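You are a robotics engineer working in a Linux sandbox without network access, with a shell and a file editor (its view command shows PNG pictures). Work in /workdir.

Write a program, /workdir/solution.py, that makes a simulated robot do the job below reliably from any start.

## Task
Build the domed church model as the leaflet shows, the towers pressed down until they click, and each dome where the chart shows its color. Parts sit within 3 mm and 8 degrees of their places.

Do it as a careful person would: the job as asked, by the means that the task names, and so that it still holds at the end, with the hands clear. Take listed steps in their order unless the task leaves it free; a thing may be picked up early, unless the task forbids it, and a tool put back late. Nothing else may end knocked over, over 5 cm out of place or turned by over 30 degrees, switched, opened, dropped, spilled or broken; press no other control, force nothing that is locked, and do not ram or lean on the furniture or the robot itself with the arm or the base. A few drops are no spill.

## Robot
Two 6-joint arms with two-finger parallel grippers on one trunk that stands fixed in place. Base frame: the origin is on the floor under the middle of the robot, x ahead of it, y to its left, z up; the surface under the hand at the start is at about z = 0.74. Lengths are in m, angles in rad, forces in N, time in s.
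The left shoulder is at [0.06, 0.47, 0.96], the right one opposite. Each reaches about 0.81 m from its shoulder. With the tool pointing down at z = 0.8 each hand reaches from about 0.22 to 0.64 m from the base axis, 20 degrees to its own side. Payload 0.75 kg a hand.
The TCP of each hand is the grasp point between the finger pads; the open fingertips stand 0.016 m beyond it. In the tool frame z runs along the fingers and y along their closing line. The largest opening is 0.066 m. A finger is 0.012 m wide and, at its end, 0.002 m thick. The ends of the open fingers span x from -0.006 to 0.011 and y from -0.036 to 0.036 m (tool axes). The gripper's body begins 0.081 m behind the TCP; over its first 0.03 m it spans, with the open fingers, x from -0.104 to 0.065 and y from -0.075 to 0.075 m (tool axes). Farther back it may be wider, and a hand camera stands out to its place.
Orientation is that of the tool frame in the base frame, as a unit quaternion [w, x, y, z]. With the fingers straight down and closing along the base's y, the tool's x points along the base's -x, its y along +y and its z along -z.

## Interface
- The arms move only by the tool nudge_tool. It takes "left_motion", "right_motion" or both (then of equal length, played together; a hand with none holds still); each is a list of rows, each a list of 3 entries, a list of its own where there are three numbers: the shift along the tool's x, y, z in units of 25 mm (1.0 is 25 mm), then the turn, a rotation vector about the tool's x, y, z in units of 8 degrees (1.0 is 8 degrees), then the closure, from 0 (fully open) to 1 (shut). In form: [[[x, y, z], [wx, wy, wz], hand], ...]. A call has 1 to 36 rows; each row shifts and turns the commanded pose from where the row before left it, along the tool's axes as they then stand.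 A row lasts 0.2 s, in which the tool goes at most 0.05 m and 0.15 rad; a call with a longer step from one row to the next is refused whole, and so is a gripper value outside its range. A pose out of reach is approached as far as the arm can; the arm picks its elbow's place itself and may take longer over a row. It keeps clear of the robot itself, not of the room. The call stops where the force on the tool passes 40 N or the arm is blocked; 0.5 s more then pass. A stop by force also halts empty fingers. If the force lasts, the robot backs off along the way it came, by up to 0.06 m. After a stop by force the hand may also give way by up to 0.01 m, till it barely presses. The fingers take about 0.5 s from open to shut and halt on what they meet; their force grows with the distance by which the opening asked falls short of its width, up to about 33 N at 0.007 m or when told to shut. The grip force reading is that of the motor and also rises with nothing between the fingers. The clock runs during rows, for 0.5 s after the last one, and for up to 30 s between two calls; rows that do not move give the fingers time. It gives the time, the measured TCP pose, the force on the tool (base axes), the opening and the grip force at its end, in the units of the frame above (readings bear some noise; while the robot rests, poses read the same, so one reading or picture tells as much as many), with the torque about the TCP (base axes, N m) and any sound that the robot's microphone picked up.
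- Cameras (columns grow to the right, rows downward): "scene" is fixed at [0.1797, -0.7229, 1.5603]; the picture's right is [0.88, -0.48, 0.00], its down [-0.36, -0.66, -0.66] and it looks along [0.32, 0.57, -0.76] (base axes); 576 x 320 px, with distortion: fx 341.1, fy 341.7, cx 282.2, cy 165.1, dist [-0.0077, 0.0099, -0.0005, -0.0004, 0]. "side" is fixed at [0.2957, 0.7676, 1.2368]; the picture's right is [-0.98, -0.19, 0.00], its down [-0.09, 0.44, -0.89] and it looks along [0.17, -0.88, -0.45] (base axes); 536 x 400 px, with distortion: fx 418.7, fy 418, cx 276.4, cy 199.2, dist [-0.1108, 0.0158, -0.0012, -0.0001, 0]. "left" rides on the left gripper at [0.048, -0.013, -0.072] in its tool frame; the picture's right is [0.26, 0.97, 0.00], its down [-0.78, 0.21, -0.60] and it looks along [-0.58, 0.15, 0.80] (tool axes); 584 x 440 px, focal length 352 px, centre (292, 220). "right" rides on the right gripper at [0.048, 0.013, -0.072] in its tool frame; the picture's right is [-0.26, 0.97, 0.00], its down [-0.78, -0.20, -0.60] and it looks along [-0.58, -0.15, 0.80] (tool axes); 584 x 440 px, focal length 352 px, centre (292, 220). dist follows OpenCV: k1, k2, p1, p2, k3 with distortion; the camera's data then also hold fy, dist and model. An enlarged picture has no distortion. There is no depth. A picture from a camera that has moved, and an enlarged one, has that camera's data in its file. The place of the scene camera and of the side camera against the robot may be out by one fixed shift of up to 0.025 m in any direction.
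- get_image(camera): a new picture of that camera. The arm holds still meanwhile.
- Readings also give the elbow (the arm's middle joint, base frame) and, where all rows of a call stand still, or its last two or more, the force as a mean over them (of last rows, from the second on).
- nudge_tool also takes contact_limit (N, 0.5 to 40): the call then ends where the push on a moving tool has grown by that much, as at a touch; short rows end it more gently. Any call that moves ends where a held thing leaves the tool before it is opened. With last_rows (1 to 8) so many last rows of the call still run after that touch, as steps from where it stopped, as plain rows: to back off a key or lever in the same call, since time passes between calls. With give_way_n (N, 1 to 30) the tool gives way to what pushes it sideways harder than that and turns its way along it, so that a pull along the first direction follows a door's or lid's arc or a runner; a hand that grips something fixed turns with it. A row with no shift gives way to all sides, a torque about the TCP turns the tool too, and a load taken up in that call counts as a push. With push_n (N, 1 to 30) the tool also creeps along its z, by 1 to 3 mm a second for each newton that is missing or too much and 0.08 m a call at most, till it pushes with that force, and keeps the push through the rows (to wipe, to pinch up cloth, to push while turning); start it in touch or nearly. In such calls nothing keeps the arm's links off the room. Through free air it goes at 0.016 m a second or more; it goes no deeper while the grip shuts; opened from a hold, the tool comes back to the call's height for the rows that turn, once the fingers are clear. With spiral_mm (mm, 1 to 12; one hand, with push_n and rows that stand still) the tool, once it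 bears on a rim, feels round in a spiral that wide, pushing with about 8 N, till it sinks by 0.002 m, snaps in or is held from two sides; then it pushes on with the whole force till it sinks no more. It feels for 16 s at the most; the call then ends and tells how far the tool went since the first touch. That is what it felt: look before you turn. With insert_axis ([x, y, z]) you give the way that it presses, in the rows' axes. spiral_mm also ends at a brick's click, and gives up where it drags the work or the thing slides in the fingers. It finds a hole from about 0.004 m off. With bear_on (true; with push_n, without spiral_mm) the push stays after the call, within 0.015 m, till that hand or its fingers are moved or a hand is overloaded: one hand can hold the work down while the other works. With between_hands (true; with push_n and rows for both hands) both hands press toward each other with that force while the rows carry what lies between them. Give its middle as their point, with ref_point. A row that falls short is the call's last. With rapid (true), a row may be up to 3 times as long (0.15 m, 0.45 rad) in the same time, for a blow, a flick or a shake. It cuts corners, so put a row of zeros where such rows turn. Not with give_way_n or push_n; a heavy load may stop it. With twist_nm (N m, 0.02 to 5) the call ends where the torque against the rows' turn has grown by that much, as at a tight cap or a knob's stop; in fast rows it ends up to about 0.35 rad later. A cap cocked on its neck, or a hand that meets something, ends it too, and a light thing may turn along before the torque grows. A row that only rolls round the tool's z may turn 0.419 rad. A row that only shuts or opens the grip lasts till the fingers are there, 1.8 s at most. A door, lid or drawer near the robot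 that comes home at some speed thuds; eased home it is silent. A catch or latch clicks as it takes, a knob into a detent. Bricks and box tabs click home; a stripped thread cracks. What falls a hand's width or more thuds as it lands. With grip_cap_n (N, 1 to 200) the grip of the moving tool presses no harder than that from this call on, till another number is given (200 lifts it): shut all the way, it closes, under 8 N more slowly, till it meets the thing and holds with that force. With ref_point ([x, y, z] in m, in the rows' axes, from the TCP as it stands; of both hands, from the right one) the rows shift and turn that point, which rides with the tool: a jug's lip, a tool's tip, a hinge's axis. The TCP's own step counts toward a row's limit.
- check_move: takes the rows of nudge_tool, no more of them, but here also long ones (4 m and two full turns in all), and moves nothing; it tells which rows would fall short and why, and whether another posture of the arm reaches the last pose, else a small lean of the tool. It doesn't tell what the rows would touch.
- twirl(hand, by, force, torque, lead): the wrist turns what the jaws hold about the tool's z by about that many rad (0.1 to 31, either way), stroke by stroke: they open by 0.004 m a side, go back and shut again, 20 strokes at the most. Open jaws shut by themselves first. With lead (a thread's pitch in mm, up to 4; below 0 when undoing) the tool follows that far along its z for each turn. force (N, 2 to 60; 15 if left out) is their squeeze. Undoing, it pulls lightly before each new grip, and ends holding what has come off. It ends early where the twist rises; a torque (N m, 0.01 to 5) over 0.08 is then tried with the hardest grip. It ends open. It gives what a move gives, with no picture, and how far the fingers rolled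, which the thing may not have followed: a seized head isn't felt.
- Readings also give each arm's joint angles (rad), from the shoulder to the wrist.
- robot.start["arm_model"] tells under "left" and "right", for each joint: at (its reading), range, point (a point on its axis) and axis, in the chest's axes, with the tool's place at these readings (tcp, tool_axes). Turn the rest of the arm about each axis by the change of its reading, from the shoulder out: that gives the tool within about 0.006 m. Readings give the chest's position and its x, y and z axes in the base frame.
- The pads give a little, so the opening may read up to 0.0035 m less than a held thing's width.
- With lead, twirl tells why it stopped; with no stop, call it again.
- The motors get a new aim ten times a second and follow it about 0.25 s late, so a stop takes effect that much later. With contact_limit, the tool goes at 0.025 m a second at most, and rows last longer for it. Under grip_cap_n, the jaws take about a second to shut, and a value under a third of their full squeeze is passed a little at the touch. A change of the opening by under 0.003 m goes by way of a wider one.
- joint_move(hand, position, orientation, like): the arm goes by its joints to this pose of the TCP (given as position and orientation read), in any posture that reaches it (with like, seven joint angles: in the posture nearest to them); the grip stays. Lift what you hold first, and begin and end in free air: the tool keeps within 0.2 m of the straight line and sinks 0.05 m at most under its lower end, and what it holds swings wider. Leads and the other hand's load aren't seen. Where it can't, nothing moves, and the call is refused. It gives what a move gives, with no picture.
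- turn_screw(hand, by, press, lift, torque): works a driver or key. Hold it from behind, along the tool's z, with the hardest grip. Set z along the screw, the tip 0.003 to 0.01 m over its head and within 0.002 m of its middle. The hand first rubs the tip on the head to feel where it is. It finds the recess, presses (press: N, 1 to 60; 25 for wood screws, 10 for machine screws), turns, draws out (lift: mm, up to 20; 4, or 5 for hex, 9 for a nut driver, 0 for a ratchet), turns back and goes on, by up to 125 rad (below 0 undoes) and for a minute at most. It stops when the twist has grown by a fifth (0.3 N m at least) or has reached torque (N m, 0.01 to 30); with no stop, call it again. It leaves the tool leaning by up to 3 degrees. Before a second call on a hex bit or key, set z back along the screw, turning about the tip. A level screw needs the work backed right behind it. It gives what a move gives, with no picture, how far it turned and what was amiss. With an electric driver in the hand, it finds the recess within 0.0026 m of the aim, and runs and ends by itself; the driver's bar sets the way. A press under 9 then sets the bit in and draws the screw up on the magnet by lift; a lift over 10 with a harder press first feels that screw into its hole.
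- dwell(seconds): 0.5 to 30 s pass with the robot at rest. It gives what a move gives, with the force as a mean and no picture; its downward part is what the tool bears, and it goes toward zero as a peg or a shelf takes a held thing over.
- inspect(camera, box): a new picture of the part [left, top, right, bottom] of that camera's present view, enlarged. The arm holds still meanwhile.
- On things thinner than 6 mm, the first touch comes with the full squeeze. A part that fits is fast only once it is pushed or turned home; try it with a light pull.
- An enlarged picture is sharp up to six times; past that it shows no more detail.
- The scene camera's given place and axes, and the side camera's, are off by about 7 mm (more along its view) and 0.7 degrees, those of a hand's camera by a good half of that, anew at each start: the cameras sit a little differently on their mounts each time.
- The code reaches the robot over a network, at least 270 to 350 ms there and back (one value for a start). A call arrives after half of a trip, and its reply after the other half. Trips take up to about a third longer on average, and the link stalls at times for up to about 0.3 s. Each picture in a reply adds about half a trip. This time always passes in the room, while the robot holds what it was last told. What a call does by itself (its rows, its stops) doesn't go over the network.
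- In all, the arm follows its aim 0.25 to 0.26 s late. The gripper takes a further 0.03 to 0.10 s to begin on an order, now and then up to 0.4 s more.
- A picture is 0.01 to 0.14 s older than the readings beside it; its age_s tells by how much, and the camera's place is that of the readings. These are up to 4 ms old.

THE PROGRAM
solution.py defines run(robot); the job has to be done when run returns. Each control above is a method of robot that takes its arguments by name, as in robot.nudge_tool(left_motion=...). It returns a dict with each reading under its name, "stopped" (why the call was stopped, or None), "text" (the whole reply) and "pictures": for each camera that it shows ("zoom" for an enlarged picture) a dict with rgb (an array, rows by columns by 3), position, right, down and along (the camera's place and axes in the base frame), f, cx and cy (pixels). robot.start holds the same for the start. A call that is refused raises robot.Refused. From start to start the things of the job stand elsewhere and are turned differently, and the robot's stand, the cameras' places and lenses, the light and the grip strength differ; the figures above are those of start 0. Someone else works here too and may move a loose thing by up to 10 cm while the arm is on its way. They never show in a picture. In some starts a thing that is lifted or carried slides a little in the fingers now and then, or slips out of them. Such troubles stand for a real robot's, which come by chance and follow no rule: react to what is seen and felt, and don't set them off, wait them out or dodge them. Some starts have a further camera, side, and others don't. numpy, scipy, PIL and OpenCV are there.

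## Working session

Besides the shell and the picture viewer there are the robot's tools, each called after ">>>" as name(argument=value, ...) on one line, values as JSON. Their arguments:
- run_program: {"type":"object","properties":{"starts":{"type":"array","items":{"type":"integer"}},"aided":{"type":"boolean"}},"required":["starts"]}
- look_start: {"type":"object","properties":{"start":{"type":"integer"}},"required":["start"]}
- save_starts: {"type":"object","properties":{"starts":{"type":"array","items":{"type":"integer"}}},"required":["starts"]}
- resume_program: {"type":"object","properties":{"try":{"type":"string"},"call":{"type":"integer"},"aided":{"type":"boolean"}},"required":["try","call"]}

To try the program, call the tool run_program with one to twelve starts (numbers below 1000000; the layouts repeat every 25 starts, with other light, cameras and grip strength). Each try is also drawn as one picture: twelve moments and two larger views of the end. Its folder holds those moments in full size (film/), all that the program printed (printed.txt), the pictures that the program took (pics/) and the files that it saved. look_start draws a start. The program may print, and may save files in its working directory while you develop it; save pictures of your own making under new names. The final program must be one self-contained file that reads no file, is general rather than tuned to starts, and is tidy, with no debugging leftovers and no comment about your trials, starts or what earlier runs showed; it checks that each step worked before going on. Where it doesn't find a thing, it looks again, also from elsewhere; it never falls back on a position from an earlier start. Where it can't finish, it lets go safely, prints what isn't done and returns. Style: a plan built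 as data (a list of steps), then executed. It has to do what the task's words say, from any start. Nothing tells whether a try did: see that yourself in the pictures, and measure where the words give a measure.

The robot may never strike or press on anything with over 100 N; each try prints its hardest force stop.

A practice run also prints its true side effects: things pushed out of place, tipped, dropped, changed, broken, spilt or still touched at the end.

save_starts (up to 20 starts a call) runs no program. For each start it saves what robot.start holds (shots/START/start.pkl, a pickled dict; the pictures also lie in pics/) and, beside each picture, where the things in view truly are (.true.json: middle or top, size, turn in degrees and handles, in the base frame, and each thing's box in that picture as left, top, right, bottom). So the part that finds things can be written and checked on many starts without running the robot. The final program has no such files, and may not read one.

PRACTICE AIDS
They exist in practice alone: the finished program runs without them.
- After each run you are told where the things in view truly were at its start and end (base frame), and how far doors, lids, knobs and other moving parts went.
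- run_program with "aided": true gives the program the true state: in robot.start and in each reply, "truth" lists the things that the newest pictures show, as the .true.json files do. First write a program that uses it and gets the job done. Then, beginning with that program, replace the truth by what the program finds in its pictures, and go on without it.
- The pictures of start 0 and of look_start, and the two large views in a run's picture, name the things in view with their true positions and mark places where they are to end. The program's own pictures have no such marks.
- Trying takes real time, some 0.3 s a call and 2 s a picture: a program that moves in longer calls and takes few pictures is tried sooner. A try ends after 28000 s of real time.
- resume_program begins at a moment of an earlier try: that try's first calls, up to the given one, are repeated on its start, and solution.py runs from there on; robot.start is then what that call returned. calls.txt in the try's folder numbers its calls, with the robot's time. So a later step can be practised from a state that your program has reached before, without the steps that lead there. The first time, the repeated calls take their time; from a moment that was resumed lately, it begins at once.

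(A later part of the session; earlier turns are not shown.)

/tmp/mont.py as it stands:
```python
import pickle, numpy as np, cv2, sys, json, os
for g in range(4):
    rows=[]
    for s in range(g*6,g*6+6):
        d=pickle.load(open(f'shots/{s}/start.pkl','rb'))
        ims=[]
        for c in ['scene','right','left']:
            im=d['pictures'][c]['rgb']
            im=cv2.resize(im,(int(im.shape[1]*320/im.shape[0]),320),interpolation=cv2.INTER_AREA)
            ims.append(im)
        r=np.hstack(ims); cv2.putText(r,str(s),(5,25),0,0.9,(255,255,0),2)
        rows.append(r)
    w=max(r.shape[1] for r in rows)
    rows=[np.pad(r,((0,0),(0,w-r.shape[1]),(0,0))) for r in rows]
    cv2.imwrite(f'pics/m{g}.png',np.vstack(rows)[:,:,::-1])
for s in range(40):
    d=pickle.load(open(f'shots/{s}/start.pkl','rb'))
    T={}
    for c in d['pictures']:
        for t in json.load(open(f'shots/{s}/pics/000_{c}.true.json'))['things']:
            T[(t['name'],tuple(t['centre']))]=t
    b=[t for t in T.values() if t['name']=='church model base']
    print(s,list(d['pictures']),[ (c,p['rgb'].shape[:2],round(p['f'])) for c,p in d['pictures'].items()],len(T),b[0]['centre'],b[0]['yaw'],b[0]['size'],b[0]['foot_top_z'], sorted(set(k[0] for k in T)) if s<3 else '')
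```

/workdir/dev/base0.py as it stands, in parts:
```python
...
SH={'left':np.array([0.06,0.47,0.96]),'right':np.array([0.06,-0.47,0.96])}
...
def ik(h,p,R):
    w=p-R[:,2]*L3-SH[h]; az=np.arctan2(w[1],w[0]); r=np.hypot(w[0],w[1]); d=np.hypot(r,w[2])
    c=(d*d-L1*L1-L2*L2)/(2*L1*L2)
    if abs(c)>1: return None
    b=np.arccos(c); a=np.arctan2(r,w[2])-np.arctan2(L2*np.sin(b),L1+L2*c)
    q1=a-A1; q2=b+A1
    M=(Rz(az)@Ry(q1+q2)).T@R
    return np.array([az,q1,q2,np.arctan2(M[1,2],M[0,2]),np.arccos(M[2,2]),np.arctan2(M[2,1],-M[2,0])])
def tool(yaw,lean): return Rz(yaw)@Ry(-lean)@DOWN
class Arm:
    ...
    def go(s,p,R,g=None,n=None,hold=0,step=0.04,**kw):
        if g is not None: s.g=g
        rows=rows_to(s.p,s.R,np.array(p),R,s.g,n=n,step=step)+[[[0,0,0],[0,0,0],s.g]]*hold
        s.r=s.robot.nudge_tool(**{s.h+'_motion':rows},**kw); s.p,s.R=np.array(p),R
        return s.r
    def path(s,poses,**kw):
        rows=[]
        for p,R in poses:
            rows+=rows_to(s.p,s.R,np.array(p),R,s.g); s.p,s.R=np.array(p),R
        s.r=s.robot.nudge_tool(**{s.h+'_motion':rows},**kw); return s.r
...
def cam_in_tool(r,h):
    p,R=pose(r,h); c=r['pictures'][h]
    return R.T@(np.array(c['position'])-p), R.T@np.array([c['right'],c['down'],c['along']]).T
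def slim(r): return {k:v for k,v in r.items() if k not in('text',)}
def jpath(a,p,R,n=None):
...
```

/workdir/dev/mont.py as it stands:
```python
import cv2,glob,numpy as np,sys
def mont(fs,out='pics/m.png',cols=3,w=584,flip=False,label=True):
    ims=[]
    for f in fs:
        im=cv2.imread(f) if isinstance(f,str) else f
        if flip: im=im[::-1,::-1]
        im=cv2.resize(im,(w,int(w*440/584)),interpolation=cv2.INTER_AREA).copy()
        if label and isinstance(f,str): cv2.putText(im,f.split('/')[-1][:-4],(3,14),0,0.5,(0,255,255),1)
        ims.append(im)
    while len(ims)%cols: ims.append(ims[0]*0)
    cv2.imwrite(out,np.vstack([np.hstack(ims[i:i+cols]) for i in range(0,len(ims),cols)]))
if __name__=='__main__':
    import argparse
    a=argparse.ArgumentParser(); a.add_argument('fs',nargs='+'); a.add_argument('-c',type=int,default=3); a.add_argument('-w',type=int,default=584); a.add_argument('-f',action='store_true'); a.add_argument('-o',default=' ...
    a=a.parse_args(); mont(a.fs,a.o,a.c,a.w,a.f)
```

```bash
cd /workdir; ls -d runs/*; python3 dev/mont.py -c 5 -w 380 $(ls runs/009_start0/pics/*.png | grep -v 000_ | awk 'NR%5==0' | head -15)
```

```text
runs/003_start0
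runs/004_start0
runs/005_start0
runs/006_start15
runs/007_start0
runs/008_start0
runs/009_start0
runs/009_start5
```

View /workdir/pics/m.png

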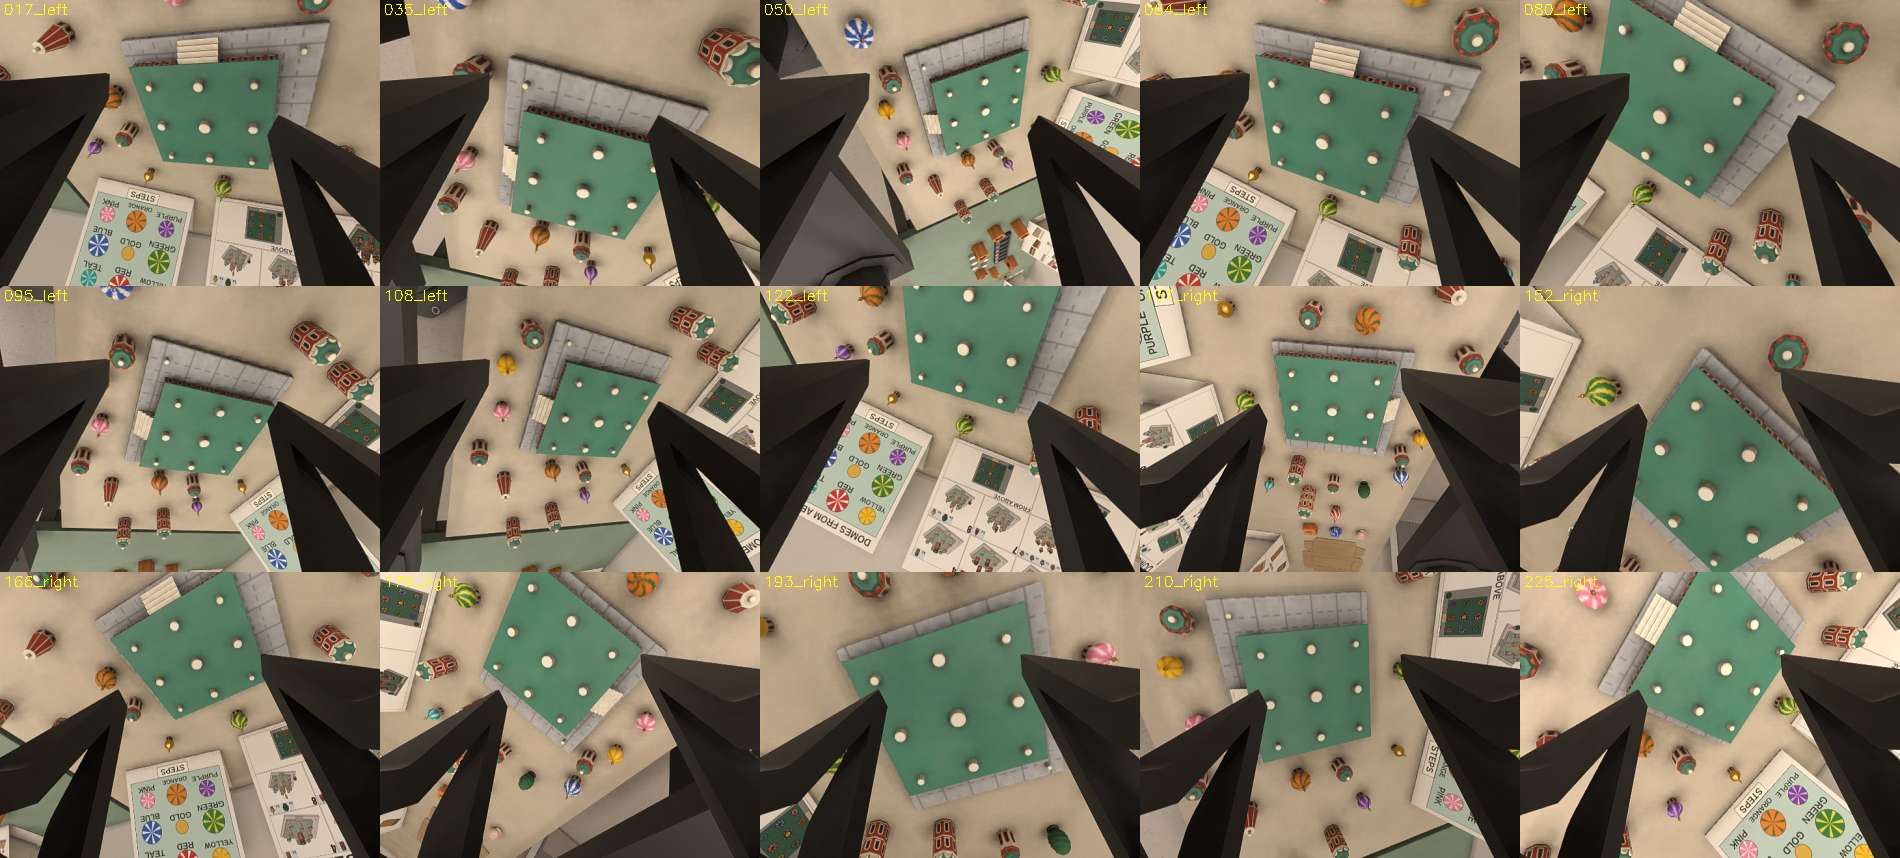

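```bash
cd /workdir; ls -l --time-style=full-iso runs/009_start*/log.pkl runs/009_start*/solution.py | awk '{print $7,$9}'; cat dev/base0.py > solution.py; cat >> solution.py <<'EOF'
def run(robot):
    arms={h:Arm(robot,h) for h in SH}; log=[]
    park={h:(np.array([0.3,0.5*s,1.05]),tool(0,0)) for h,s in(('left',1),('right',-1))}
    for h in arms: jpath(arms[h],*park[h])
    T=[('left','red',0.438,0.321,0.06),('left','tree',0.37,0.168,0.045),('left','short',0.454,0.15,0.055),('left','teal',0.639,0.203,0.052),('left','central',0.525,0.235,0.11),('left','tall',0.545,0.11,0.09),('left','blue',0.292,0.085,0.06),
       ('left','corner',0.365,0.01,0.04),
       ('right','spire',0.331,-0.312,0.067),('right','purple',0.554,-0.365,0.052),('right','gold',0.639,-0.266,0.046),('right','orange',0.429,-0.267,0.06),('right','pink',0.295,-0.129,0.052),('right','short2',0.27,-0.225,0.055),('right','steps',0.37,-0.11,0.04),('right','peg',0.47,-0.11,0.06)]
    last=None
    for h,name,x,y,H in T:
        a=arms[h]
        if last and last!=h: jpath(arms[last],*park[last])
        last=h
        ct,cR=cam_in_tool(robot.start,h)
        c=np.array([x,y,0.74+H/2]); az=np.arctan2(y-SH[h][1],x-SH[h][0])
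        for lean,dist in((0.35,0.27),(-0.1,0.22)):
            R=tool(az,lean); 
            d=(R@cR)@np.array([0,-0.15,1]); d/=np.linalg.norm(d)
            for k in range(30):
                p=c-d*(dist+0.01*k)-R@ct
                if p[2]>0.875: break
            q=ik(h,p,R)
            if q is None or q[2]>2.6: print('skip',name,lean); continue
            jpath(a,p,R)
            r=robot.get_image(camera=h); P=r['pictures'][h]
            v=np.array([P['right'],P['down'],P['along']])@(c-P['position']); u=v[:2]/v[2]*P['f']+[292,220]
            w=max(98,(H+0.035)/v[2]*P['f']*1.33)
            z=robot.inspect(camera=h,box=[float(u[0]-w/2),float(u[1]-w*0.377),float(u[0]+w/2),float(u[1]+w*0.377)])
            log.append((h,name,slim(a.r),slim(r),slim(z)))
    jpath(arms[last],*park[last])
    for h,a in arms.items():
        jpath(a,np.array([0.45,0.45*(1 if h=='left' else -1),0.95]),tool(0,0))
        for g in (0,0.3,0.5,0.7,1):
            a.go(a.p,a.R,g=g,hold=3); log.append((h,'fingers',slim(a.r),slim(robot.get_image(camera=h)),g)); print(g,a.r[h+'_width'],a.r[h+'_grip_force'])
    pickle.dump((slim(robot.start),log),open('log.pkl','wb'))
EOF
```

```text
05:59:55.873488964 runs/009_start0/log.pkl
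05:53:10.481553827 runs/009_start0/solution.py
05:59:23.209487586 runs/009_start5/log.pkl
05:53:12.950615433 runs/009_start5/solution.py
```

>>> run_program(starts=[0], aided=true)

```text
start 0: the program ran to its end; ended at 165 s after 110 calls; force stops 0; side effects: none; picture: runs/010_start0/film.png
truly, at the start (base frame, m): church model base middle [0.461, -0.094, 0.763], turned -90.0 degrees; small dome middle [0.286, -0.046, 0.766], turned 122.0 degrees; small dome middle [0.639, 0.203, 0.766], turned 116.0 degrees; small dome middle [0.554, -0.365, 0.766], turned 155.0 degrees; small dome middle [0.295, -0.129, 0.766], turned 76.0 degrees; large dome middle [0.438, 0.321, 0.77], turned 10.0 degrees; large dome middle [0.645, -0.097, 0.77], turned 43.0 degrees; large dome middle [0.292, 0.085, 0.77], turned 83.0 degrees; large dome middle [0.429, -0.267, 0.77], turned 4.0 degrees; tent spire middle [0.331, -0.312, 0.773], turned -91.0 degrees; top dome middle [0.639, -0.266, 0.763], turned -56.0 degrees; model tree middle [0.37, 0.168, 0.762], turned 149.0 degrees; short tower middle [0.454, 0.15, 0.767], turned 17.0 degrees; short tower middle [0.27, -0.225, 0.767], turned 158.0 degrees; short tower middle [0.31, 0.008, 0.767], turned -88.0 degrees; short tower middle [0.509, -0.27, 0.767], turned 141.0 degrees
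truly, at the end (base frame, m): church model base middle [0.461, -0.094, 0.763], turned -90.0 degrees; small dome middle [0.286, -0.046, 0.766], turned 122.0 degrees; small dome middle [0.639, 0.203, 0.766], turned 116.0 degrees; small dome middle [0.554, -0.365, 0.766], turned 155.0 degrees; small dome middle [0.295, -0.129, 0.766], turned 76.0 degrees; large dome middle [0.438, 0.321, 0.77], turned 10.0 degrees; large dome middle [0.645, -0.097, 0.77], turned 43.0 degrees; large dome middle [0.292, 0.085, 0.77], turned 83.0 degrees; large dome middle [0.429, -0.267, 0.77], turned 4.0 degrees; tent spire middle [0.331, -0.312, 0.773], turned -91.0 degrees; top dome middle [0.639, -0.266, 0.763], turned -56.0 degrees; model tree middle [0.37, 0.168, 0.762], turned 149.0 degrees; short tower middle [0.454, 0.15, 0.767], turned 17.0 degrees; short tower middle [0.27, -0.225, 0.767], turned 158.0 degrees; short tower middle [0.31, 0.008, 0.767], turned -88.0 degrees; short tower middle [0.509, -0.27, 0.767], turned 141.0 degrees
skip teal -0.1
skip spire 0.35
skip gold -0.1
skip short2 0.35
0 0.0661 0.0
0.3 0.0462 0.1
0.5 0.0329 0.1
0.7 0.0201 0.0
1 0.0002 26.1
0 0.0661 0.1
0.3 0.0461 0.0
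0.5 0.0329 0.0
0.7 0.0198 0.0
1 0.0001 25.8
```

```bash
cd /workdir; python3 dev/mont.py -f -c 5 -w 390 $(ls runs/010_start0/pics/*zoom.png)
```

```text
(no output)
```

View /workdir/pics/m.png

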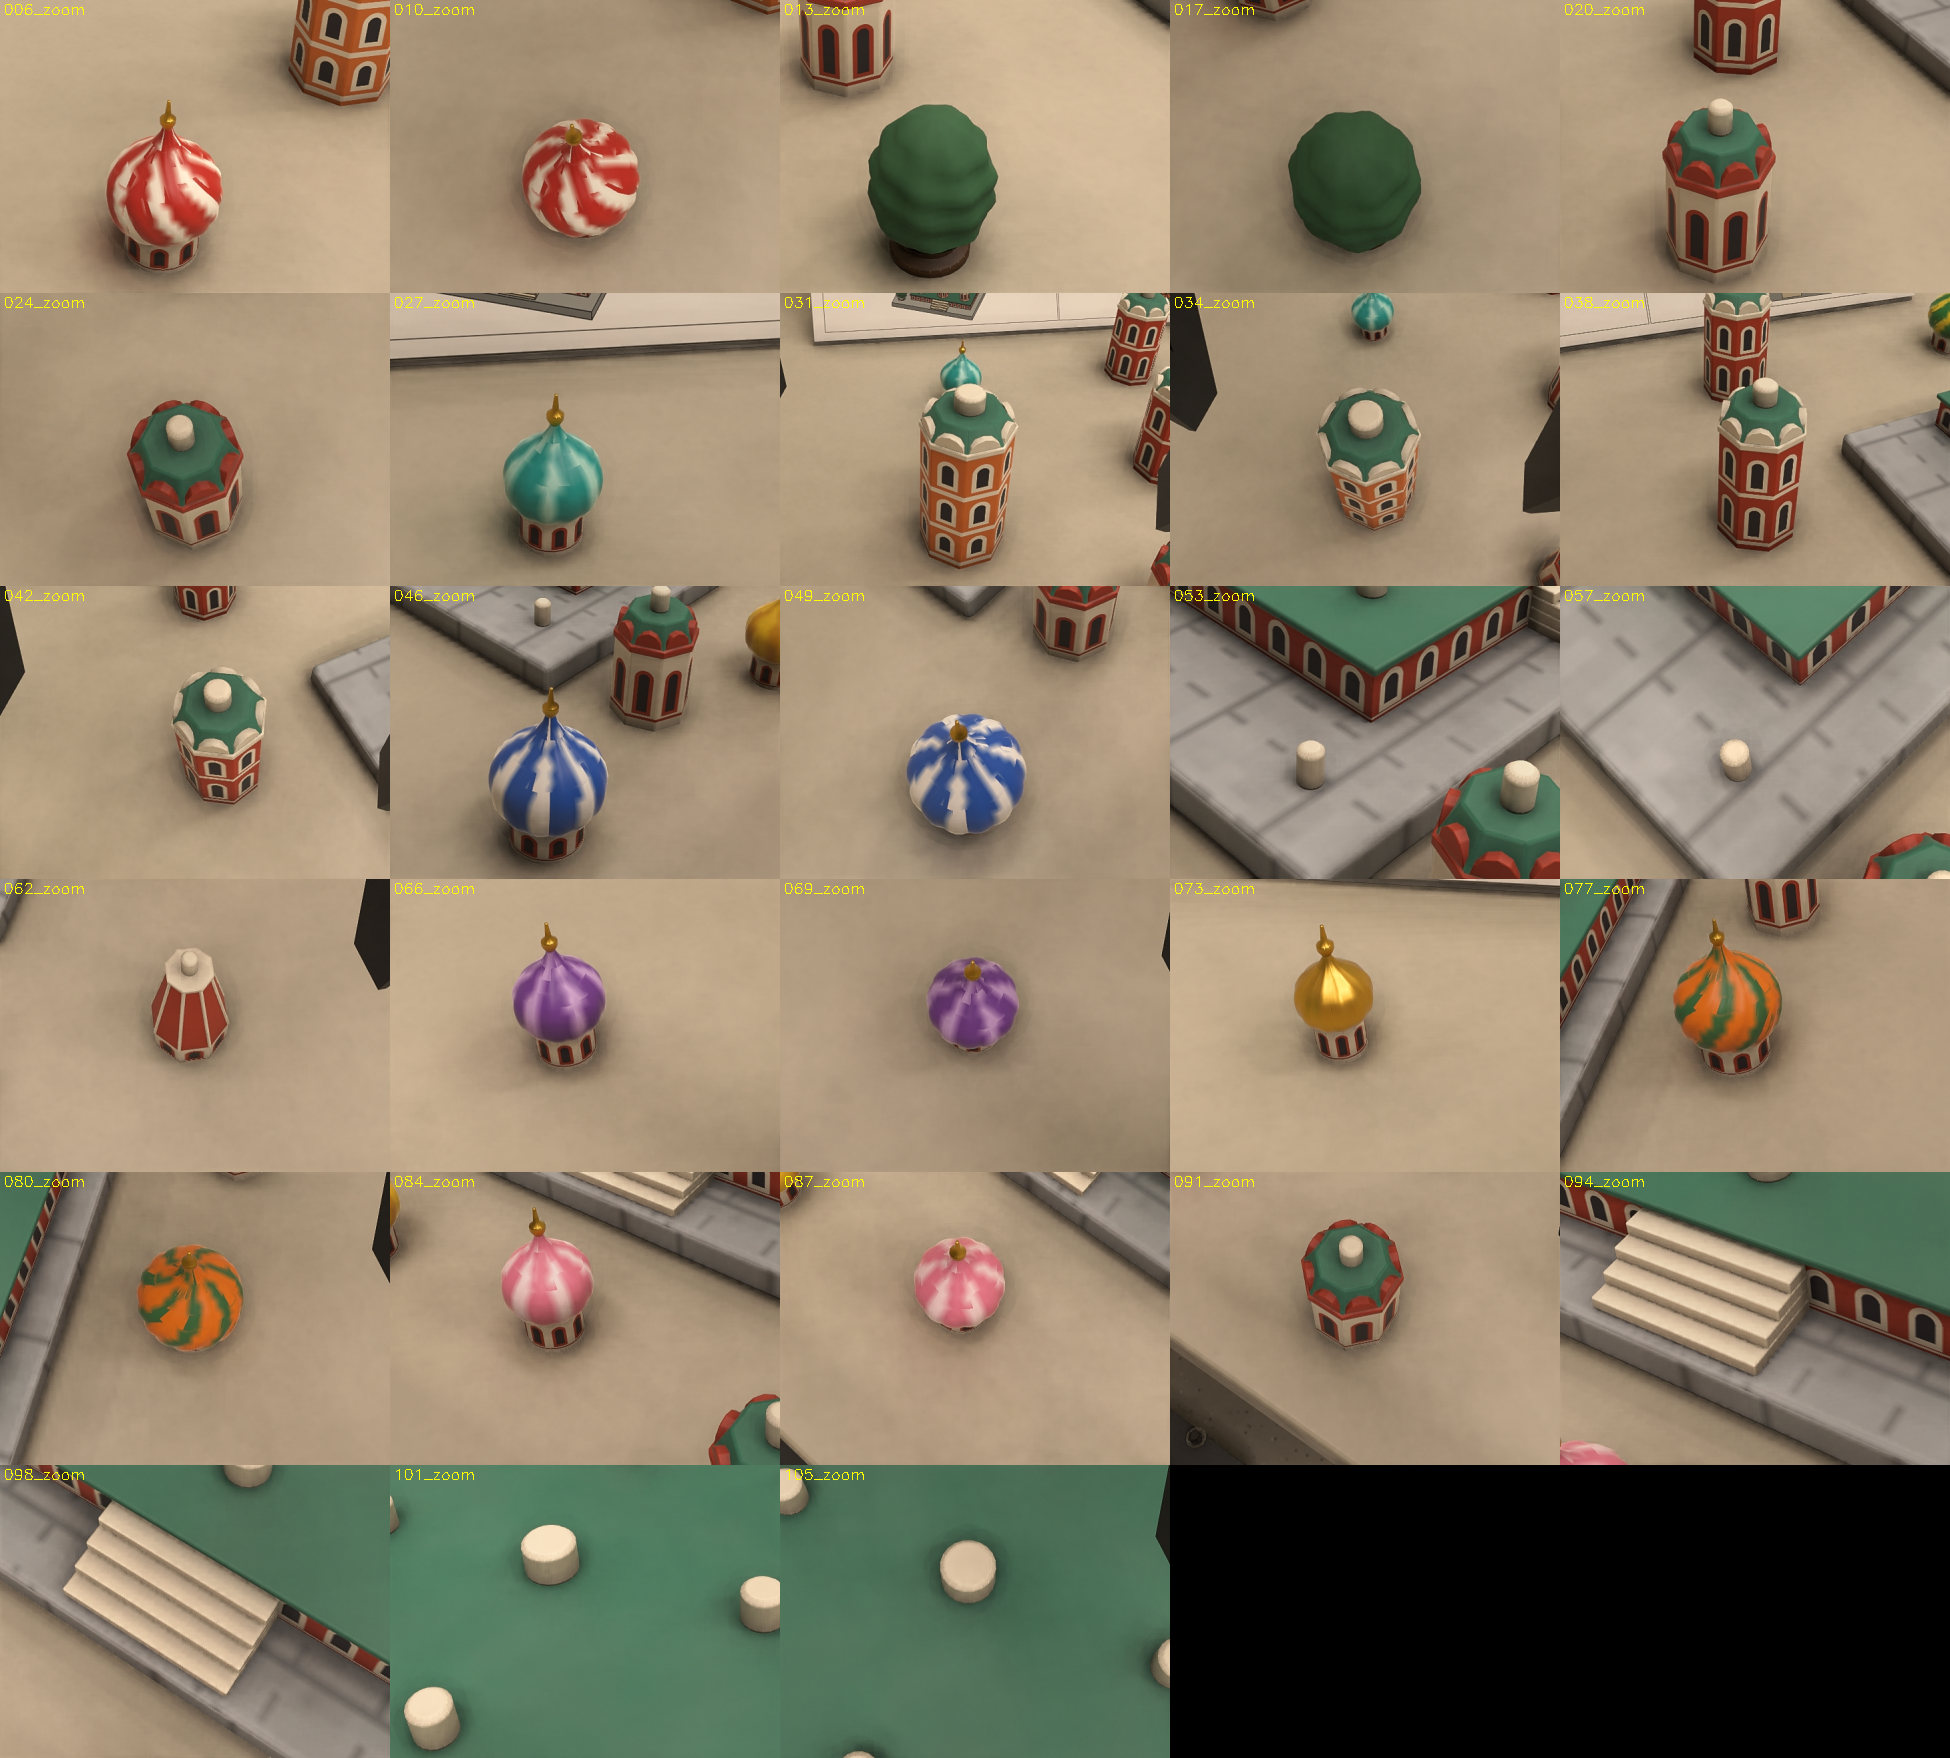

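```bash
cd /workdir; python3 - <<'EOF'
import sys; sys.path.insert(0,'dev')
from base0 import *; from mont import mont
import cv2
st,log=pickle.load(open('runs/010_start0/log.pkl','rb'))
ims=[]
for l in log:
    if l[1]=='fingers' and l[4] in (0,0.5,1):
        im=l[3]['pictures'][l[0]]['rgb']/255.
        ims.append((im**0.55*255).astype(np.uint8)[:,:,::-1])
mont(ims)
for s in (0,1,2):
    d=pickle.load(open(f'shots/{s}/start.pkl','rb'))
    for h in SH: print(h,*cam_in_tool(d,h)[:1],cam_in_tool(d,h)[1].T.ravel())
EOF
```

```text
left [ 0.0479 -0.0119 -0.0712] [ 0.2588  0.966  -0.0011 -0.7749  0.2069 -0.5973 -0.5767  0.1555  0.802 ]
right [ 0.0485  0.0141 -0.0736] [-0.2539  0.9673 -0.0009 -0.7755 -0.2041 -0.5974 -0.578  -0.151   0.802 ]
left [ 0.0489 -0.0139 -0.0709] [ 0.2565  0.9665 -0.0017 -0.7764  0.205  -0.596  -0.5757  0.1541  0.8029]
right [ 0.049   0.0118 -0.0736] [-0.2576  0.9663  0.0008 -0.7756 -0.2062 -0.5967 -0.5763 -0.1542  0.8026]
left [ 0.0478 -0.0137 -0.0712] [ 0.255   0.9669 -0.0012 -0.7771  0.2042 -0.5953 -0.5754  0.1528  0.8035]
right [ 0.0478  0.0121 -0.0729] [-0.2573  0.9664  0.0002 -0.7765 -0.2067 -0.5952 -0.5752 -0.1533  0.8035]
```

View /workdir/pics/m.png

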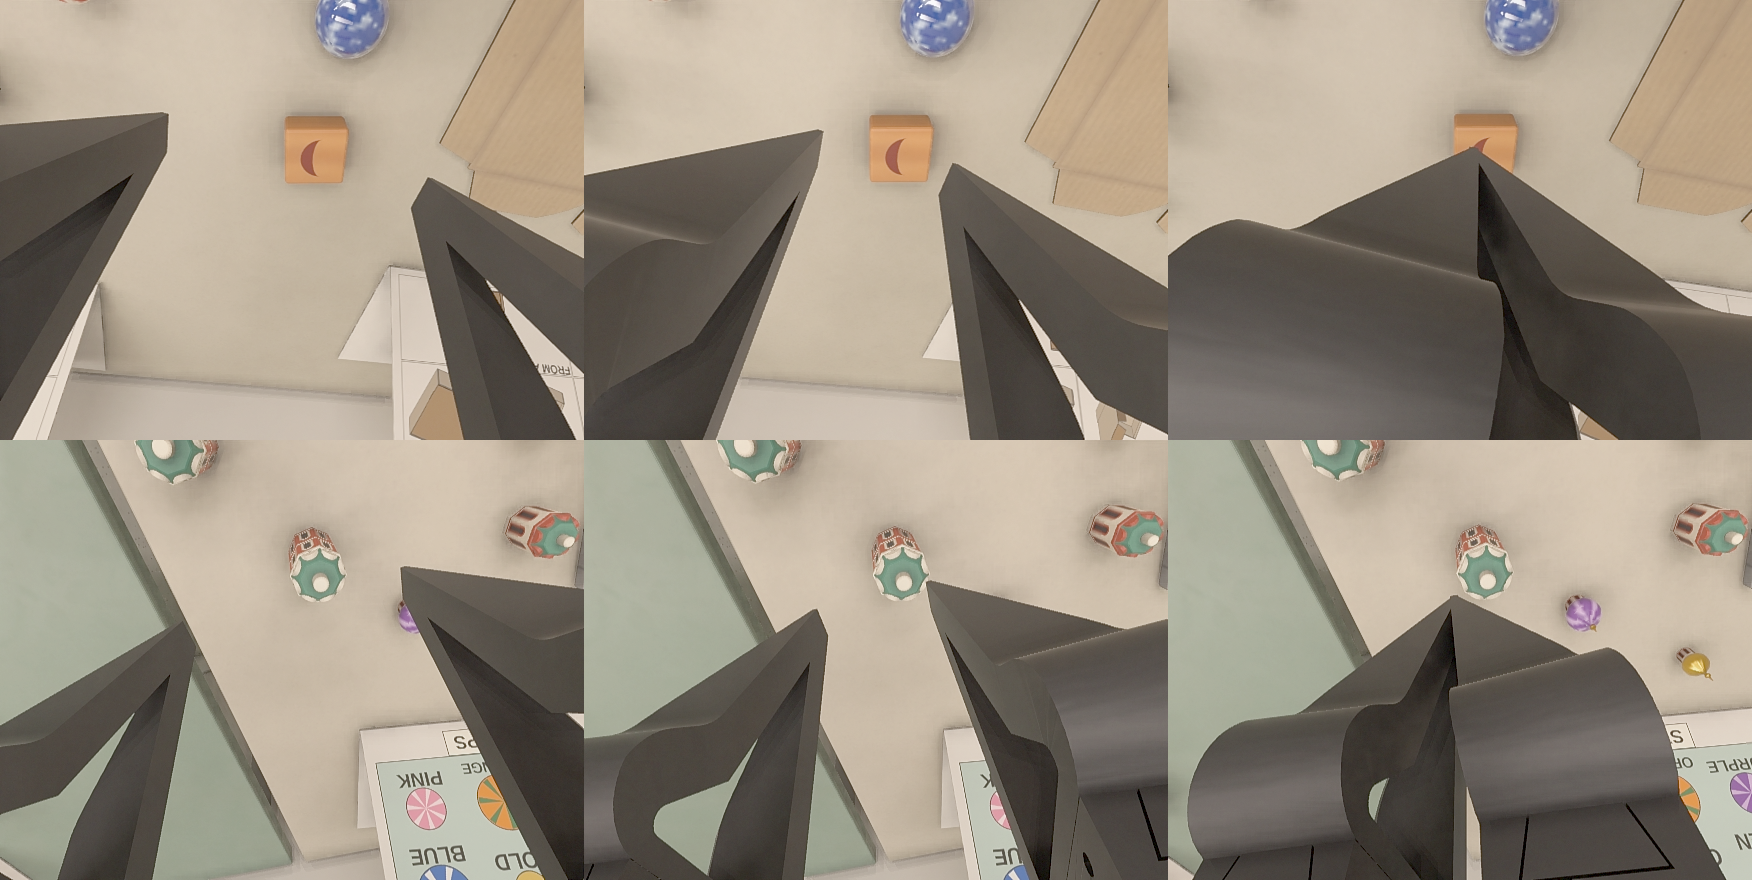

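```bash
cd /workdir; python3 - <<'EOF'
import sys; sys.path.insert(0,'dev')
from base0 import *
import cv2
st,log=pickle.load(open('runs/010_start0/log.pkl','rb'))
for h in SH:
    ct,cR=cam_in_tool(st,h)
    for l in log:
        if l[1]=='fingers' and l[0]==h and l[4]<0.8:
            im=l[3]['pictures'][h]['rgb']
            m=(im.max(2)<70).astype(np.uint8)
            m=cv2.morphologyEx(m,cv2.MORPH_OPEN,np.ones((3,3)))
            cs,_=cv2.findContours(m,cv2.RETR_EXTERNAL,cv2.CHAIN_APPROX_NONE)
            for c in sorted([c for c in cs if cv2.contourArea(c)>5000],key=lambda c:c[:,0,0].mean()):
                print(h,l[2][h+'_width'],cv2.approxPolyDP(c,1.5,True)[:,0].tolist())
# colours
def col(f,pts):
    im=cv2.imread(f'runs/010_start0/pics/{f}_zoom.png')[::-1,::-1,::-1].astype(float)
    k=584/390
    for n,(x,y) in pts.items():
        x=int(x%390*k);y=int(y%293*k); print(f,n,im[y-1:y+2,x-1:x+2].mean((0,1)).round())
col('020',dict(table=(1850,200),pegtop=(1720,104),pegside=(1720,124),roof=(1720,145),wall=(1718,205),red=(1730,172),win=(1697,240),tallred=(1742,45)))
col('053',dict(deck=(1370,620),grey=(1250,720),greyside=(1500,800),red=(1360,690),pegtop=(1310,747),pegside=(1310,775)))
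col('031',dict(table=(850,480),orange=(962,487),white=(965,442),pegtop=(970,390)))
col('006',dict(table=(50,100),red=(160,215),white=(190,205),drum=(165,258),gold=(168,120)))
col('013',dict(table=(1100,200),tree=(930,140),tree2=(930,225),pot=(930,265)))
col('027',dict(table=(450,480),teal=(575,490)))
col('046',dict(table=(450,780),blue=(565,790)))
col('062',dict(table=(50,1000),red=(195,1020),white=(200,975)))
col('066',dict(table=(450,1000),purple=(565,1015)))
col('073',dict(table=(850,1000),gold=(935,1015),g2=(910,1000)))
col('077',dict(table=(1850,1000),orange=(1735,1005),green=(1712,1015)))
col('084',dict(table=(450,1300),pink=(550,1300)))
col('094',dict(table=(1600,1420),step=(1700,1290),deck=(1850,1240),grey=(1850,1390)))
EOF
```

```text
left 0.0661 [[167, 114], [151, 113], [0, 125], [0, 439], [12, 438], [165, 154]]
left 0.0661 [[427, 178], [411, 210], [464, 439], [574, 439], [558, 405], [485, 280], [487, 279], [499, 293], [504, 295], [583, 371], [583, 258], [445, 185]]
left 0.0462 [[210, 125], [198, 124], [0, 153], [0, 220], [15, 224], [0, 223], [0, 439], [86, 439], [206, 162]]
left 0.0462 [[392, 170], [377, 202], [418, 439], [530, 439], [515, 404], [453, 289], [454, 286], [557, 404], [583, 415], [583, 274], [399, 171]]
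left 0.0329 [[237, 131], [225, 131], [0, 176], [1, 214], [91, 238], [83, 239], [0, 219], [0, 439], [130, 439], [232, 167], [236, 139], [234, 138]]
left 0.0329 [[368, 164], [355, 193], [386, 439], [499, 439], [487, 406], [434, 301], [435, 299], [513, 399], [583, 432], [583, 330], [580, 329], [583, 328], [583, 289], [373, 164]]
left 0.0201 [[264, 137], [256, 137], [83, 183], [26, 201], [1, 205], [1, 207], [41, 219], [166, 251], [161, 252], [0, 212], [0, 367], [5, 366], [6, 369], [14, 367], [23, 373], [58, 375], [62, 379], [83, 380], [96, 385], [102, 384], [101, 394], [92, 416], [86, 439], [169, 438], [240, 217], [238, 215], [235, 222], [234, 219], [241, 205], [240, 200], [248, 187], [247, 176], [253, 170], [254, 165], [252, 162]]
left 0.0201 [[344, 158], [332, 188], [353, 439], [468, 439], [449, 387], [425, 339], [426, 335], [462, 393], [490, 406], [548, 439], [583, 439], [583, 328], [565, 325], [574, 321], [583, 322], [583, 306], [558, 288], [354, 161]]
right 0.0661 [[67, 0], [98, 62], [167, 187], [0, 285], [0, 373], [57, 355], [133, 272], [134, 275], [77, 380], [68, 403], [58, 439], [151, 439], [191, 233], [279, 398], [284, 400], [286, 404], [284, 407], [289, 417], [291, 417], [291, 407], [276, 378], [279, 369], [254, 318], [250, 316], [251, 312], [246, 302], [243, 301], [246, 310], [244, 314], [220, 269], [219, 264], [221, 260], [219, 255], [221, 252], [217, 245], [215, 245], [215, 251], [212, 252], [214, 237], [210, 229], [202, 232], [197, 224], [203, 219], [203, 215], [163, 134], [151, 135], [82, 1]]
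right 0.0661 [[402, 127], [403, 159], [535, 420], [535, 425], [538, 426], [544, 439], [583, 439], [583, 289], [566, 273], [583, 272], [583, 149]]
right 0.0461 [[66, 0], [98, 64], [171, 197], [20, 292], [0, 300], [0, 439], [81, 439], [29, 403], [24, 394], [25, 386], [32, 375], [40, 370], [108, 347], [157, 285], [158, 288], [112, 382], [97, 439], [192, 439], [214, 279], [289, 418], [291, 418], [291, 407], [279, 383], [284, 382], [241, 293], [238, 292], [239, 298], [237, 301], [230, 290], [233, 289], [236, 283], [228, 267], [220, 268], [218, 266], [219, 263], [225, 263], [224, 260], [217, 258], [224, 199], [213, 175], [208, 175], [189, 187], [187, 186], [162, 134], [152, 133], [151, 135], [81, 1]]
right 0.0461 [[365, 136], [370, 170], [438, 331], [439, 341], [444, 345], [483, 439], [583, 439], [583, 183], [581, 182], [583, 178], [371, 135]]
right 0.0329 [[66, 0], [174, 204], [41, 292], [27, 296], [0, 299], [0, 439], [219, 439], [230, 324], [233, 312], [279, 398], [283, 399], [283, 405], [287, 408], [288, 416], [291, 417], [291, 407], [278, 380], [283, 380], [279, 374], [279, 369], [247, 305], [245, 305], [246, 310], [245, 314], [243, 314], [240, 308], [245, 303], [242, 295], [239, 294], [240, 300], [243, 301], [240, 302], [239, 306], [233, 296], [243, 194], [233, 170], [226, 171], [193, 193], [190, 191], [163, 136], [153, 135], [152, 137], [81, 1]]
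right 0.0329 [[342, 142], [350, 180], [404, 325], [407, 343], [412, 347], [434, 407], [434, 418], [439, 421], [445, 439], [583, 439], [583, 180], [534, 192], [536, 188], [530, 188], [503, 179], [352, 142]]
right 0.0198 [[71, 0], [73, 14], [76, 13], [79, 17], [79, 23], [81, 28], [85, 30], [86, 38], [95, 51], [95, 55], [110, 83], [117, 90], [120, 101], [125, 102], [129, 118], [133, 120], [137, 133], [154, 160], [160, 175], [165, 179], [166, 186], [172, 193], [177, 207], [181, 210], [75, 283], [76, 287], [69, 286], [61, 289], [13, 294], [0, 298], [0, 364], [21, 362], [23, 365], [26, 365], [27, 362], [30, 365], [36, 361], [40, 365], [40, 360], [44, 362], [51, 359], [55, 360], [56, 358], [65, 359], [78, 353], [80, 355], [81, 371], [80, 377], [79, 375], [66, 375], [65, 377], [59, 377], [58, 380], [47, 381], [42, 384], [38, 381], [38, 385], [33, 383], [25, 387], [21, 386], [18, 391], [17, 388], [14, 388], [9, 393], [0, 393], [0, 439], [247, 439], [253, 347], [255, 347], [262, 365], [268, 368], [270, 380], [277, 386], [279, 396], [281, 396], [280, 386], [274, 374], [277, 368], [276, 363], [254, 320], [263, 194], [254, 166], [249, 165], [196, 201], [167, 144], [162, 140], [157, 141], [157, 144], [155, 144], [81, 0]]
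right 0.0198 [[320, 148], [336, 179], [333, 181], [333, 185], [346, 216], [345, 219], [342, 217], [359, 270], [358, 278], [360, 285], [364, 286], [366, 292], [364, 297], [367, 306], [371, 308], [405, 414], [402, 416], [403, 421], [407, 420], [413, 439], [434, 439], [435, 437], [436, 439], [583, 439], [583, 296], [549, 302], [522, 303], [513, 307], [507, 306], [495, 309], [489, 307], [487, 311], [464, 311], [460, 313], [456, 311], [452, 315], [448, 314], [447, 317], [431, 319], [423, 315], [420, 319], [415, 318], [414, 321], [411, 318], [406, 300], [407, 297], [408, 299], [414, 299], [435, 293], [436, 291], [444, 292], [445, 290], [451, 291], [452, 289], [457, 291], [460, 288], [476, 284], [493, 284], [494, 282], [499, 284], [501, 280], [508, 278], [540, 275], [546, 276], [545, 280], [547, 280], [548, 278], [565, 278], [568, 274], [582, 274], [583, 201], [565, 191], [543, 187], [375, 231], [376, 228], [482, 201], [485, 198], [400, 169], [336, 151], [329, 147]]
020 table [190. 166. 137.]
020 pegtop [235. 213. 180.]
020 pegside [132. 117.  92.]
020 roof [ 73. 110.  86.]
020 wall [157. 136. 106.]
020 red [154.  60.  43.]
020 win [35. 29. 25.]
020 tallred [150. 128. 102.]
053 deck [ 82. 124.  97.]
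053 grey [154. 146. 136.]
053 greyside [57. 58. 44.]
053 red [91. 80. 66.]
053 pegtop [235. 215. 184.]
053 pegside [121. 105.  85.]
031 table [182. 160. 131.]
031 orange [143.  68.  30.]
031 white [ 68. 101.  78.]
031 pegtop [243. 220. 185.]
006 table [189. 168. 137.]
006 red [223. 196. 168.]
006 white [197.  68.  54.]
006 drum [81. 36. 25.]
006 gold [183. 132.  43.]
013 table [207. 184. 152.]
013 tree [ 72. 101.  67.]
013 tree2 [49. 74. 46.]
013 pot [51. 38. 30.]
027 table [172. 152. 124.]
027 teal [ 42. 126. 111.]
046 table [167. 146. 121.]
046 blue [ 48.  74. 130.]
062 table [180. 158. 130.]
062 red [142.  52.  36.]
062 white [202. 176. 148.]
066 table [197. 173. 143.]
066 purple [126.  74. 130.]
073 table [195. 171. 140.]
073 gold [147.  96.  24.]
073 g2 [154. 104.  31.]
077 table [175. 152. 125.]
077 orange [182. 115.  59.]
077 green [167.  97.  36.]
084 table [176. 153. 125.]
084 pink [209. 119. 127.]
094 table [178. 156. 128.]
094 step [128. 108.  88.]
094 deck [ 75. 113.  87.]
094 grey [148. 138. 129.]
```

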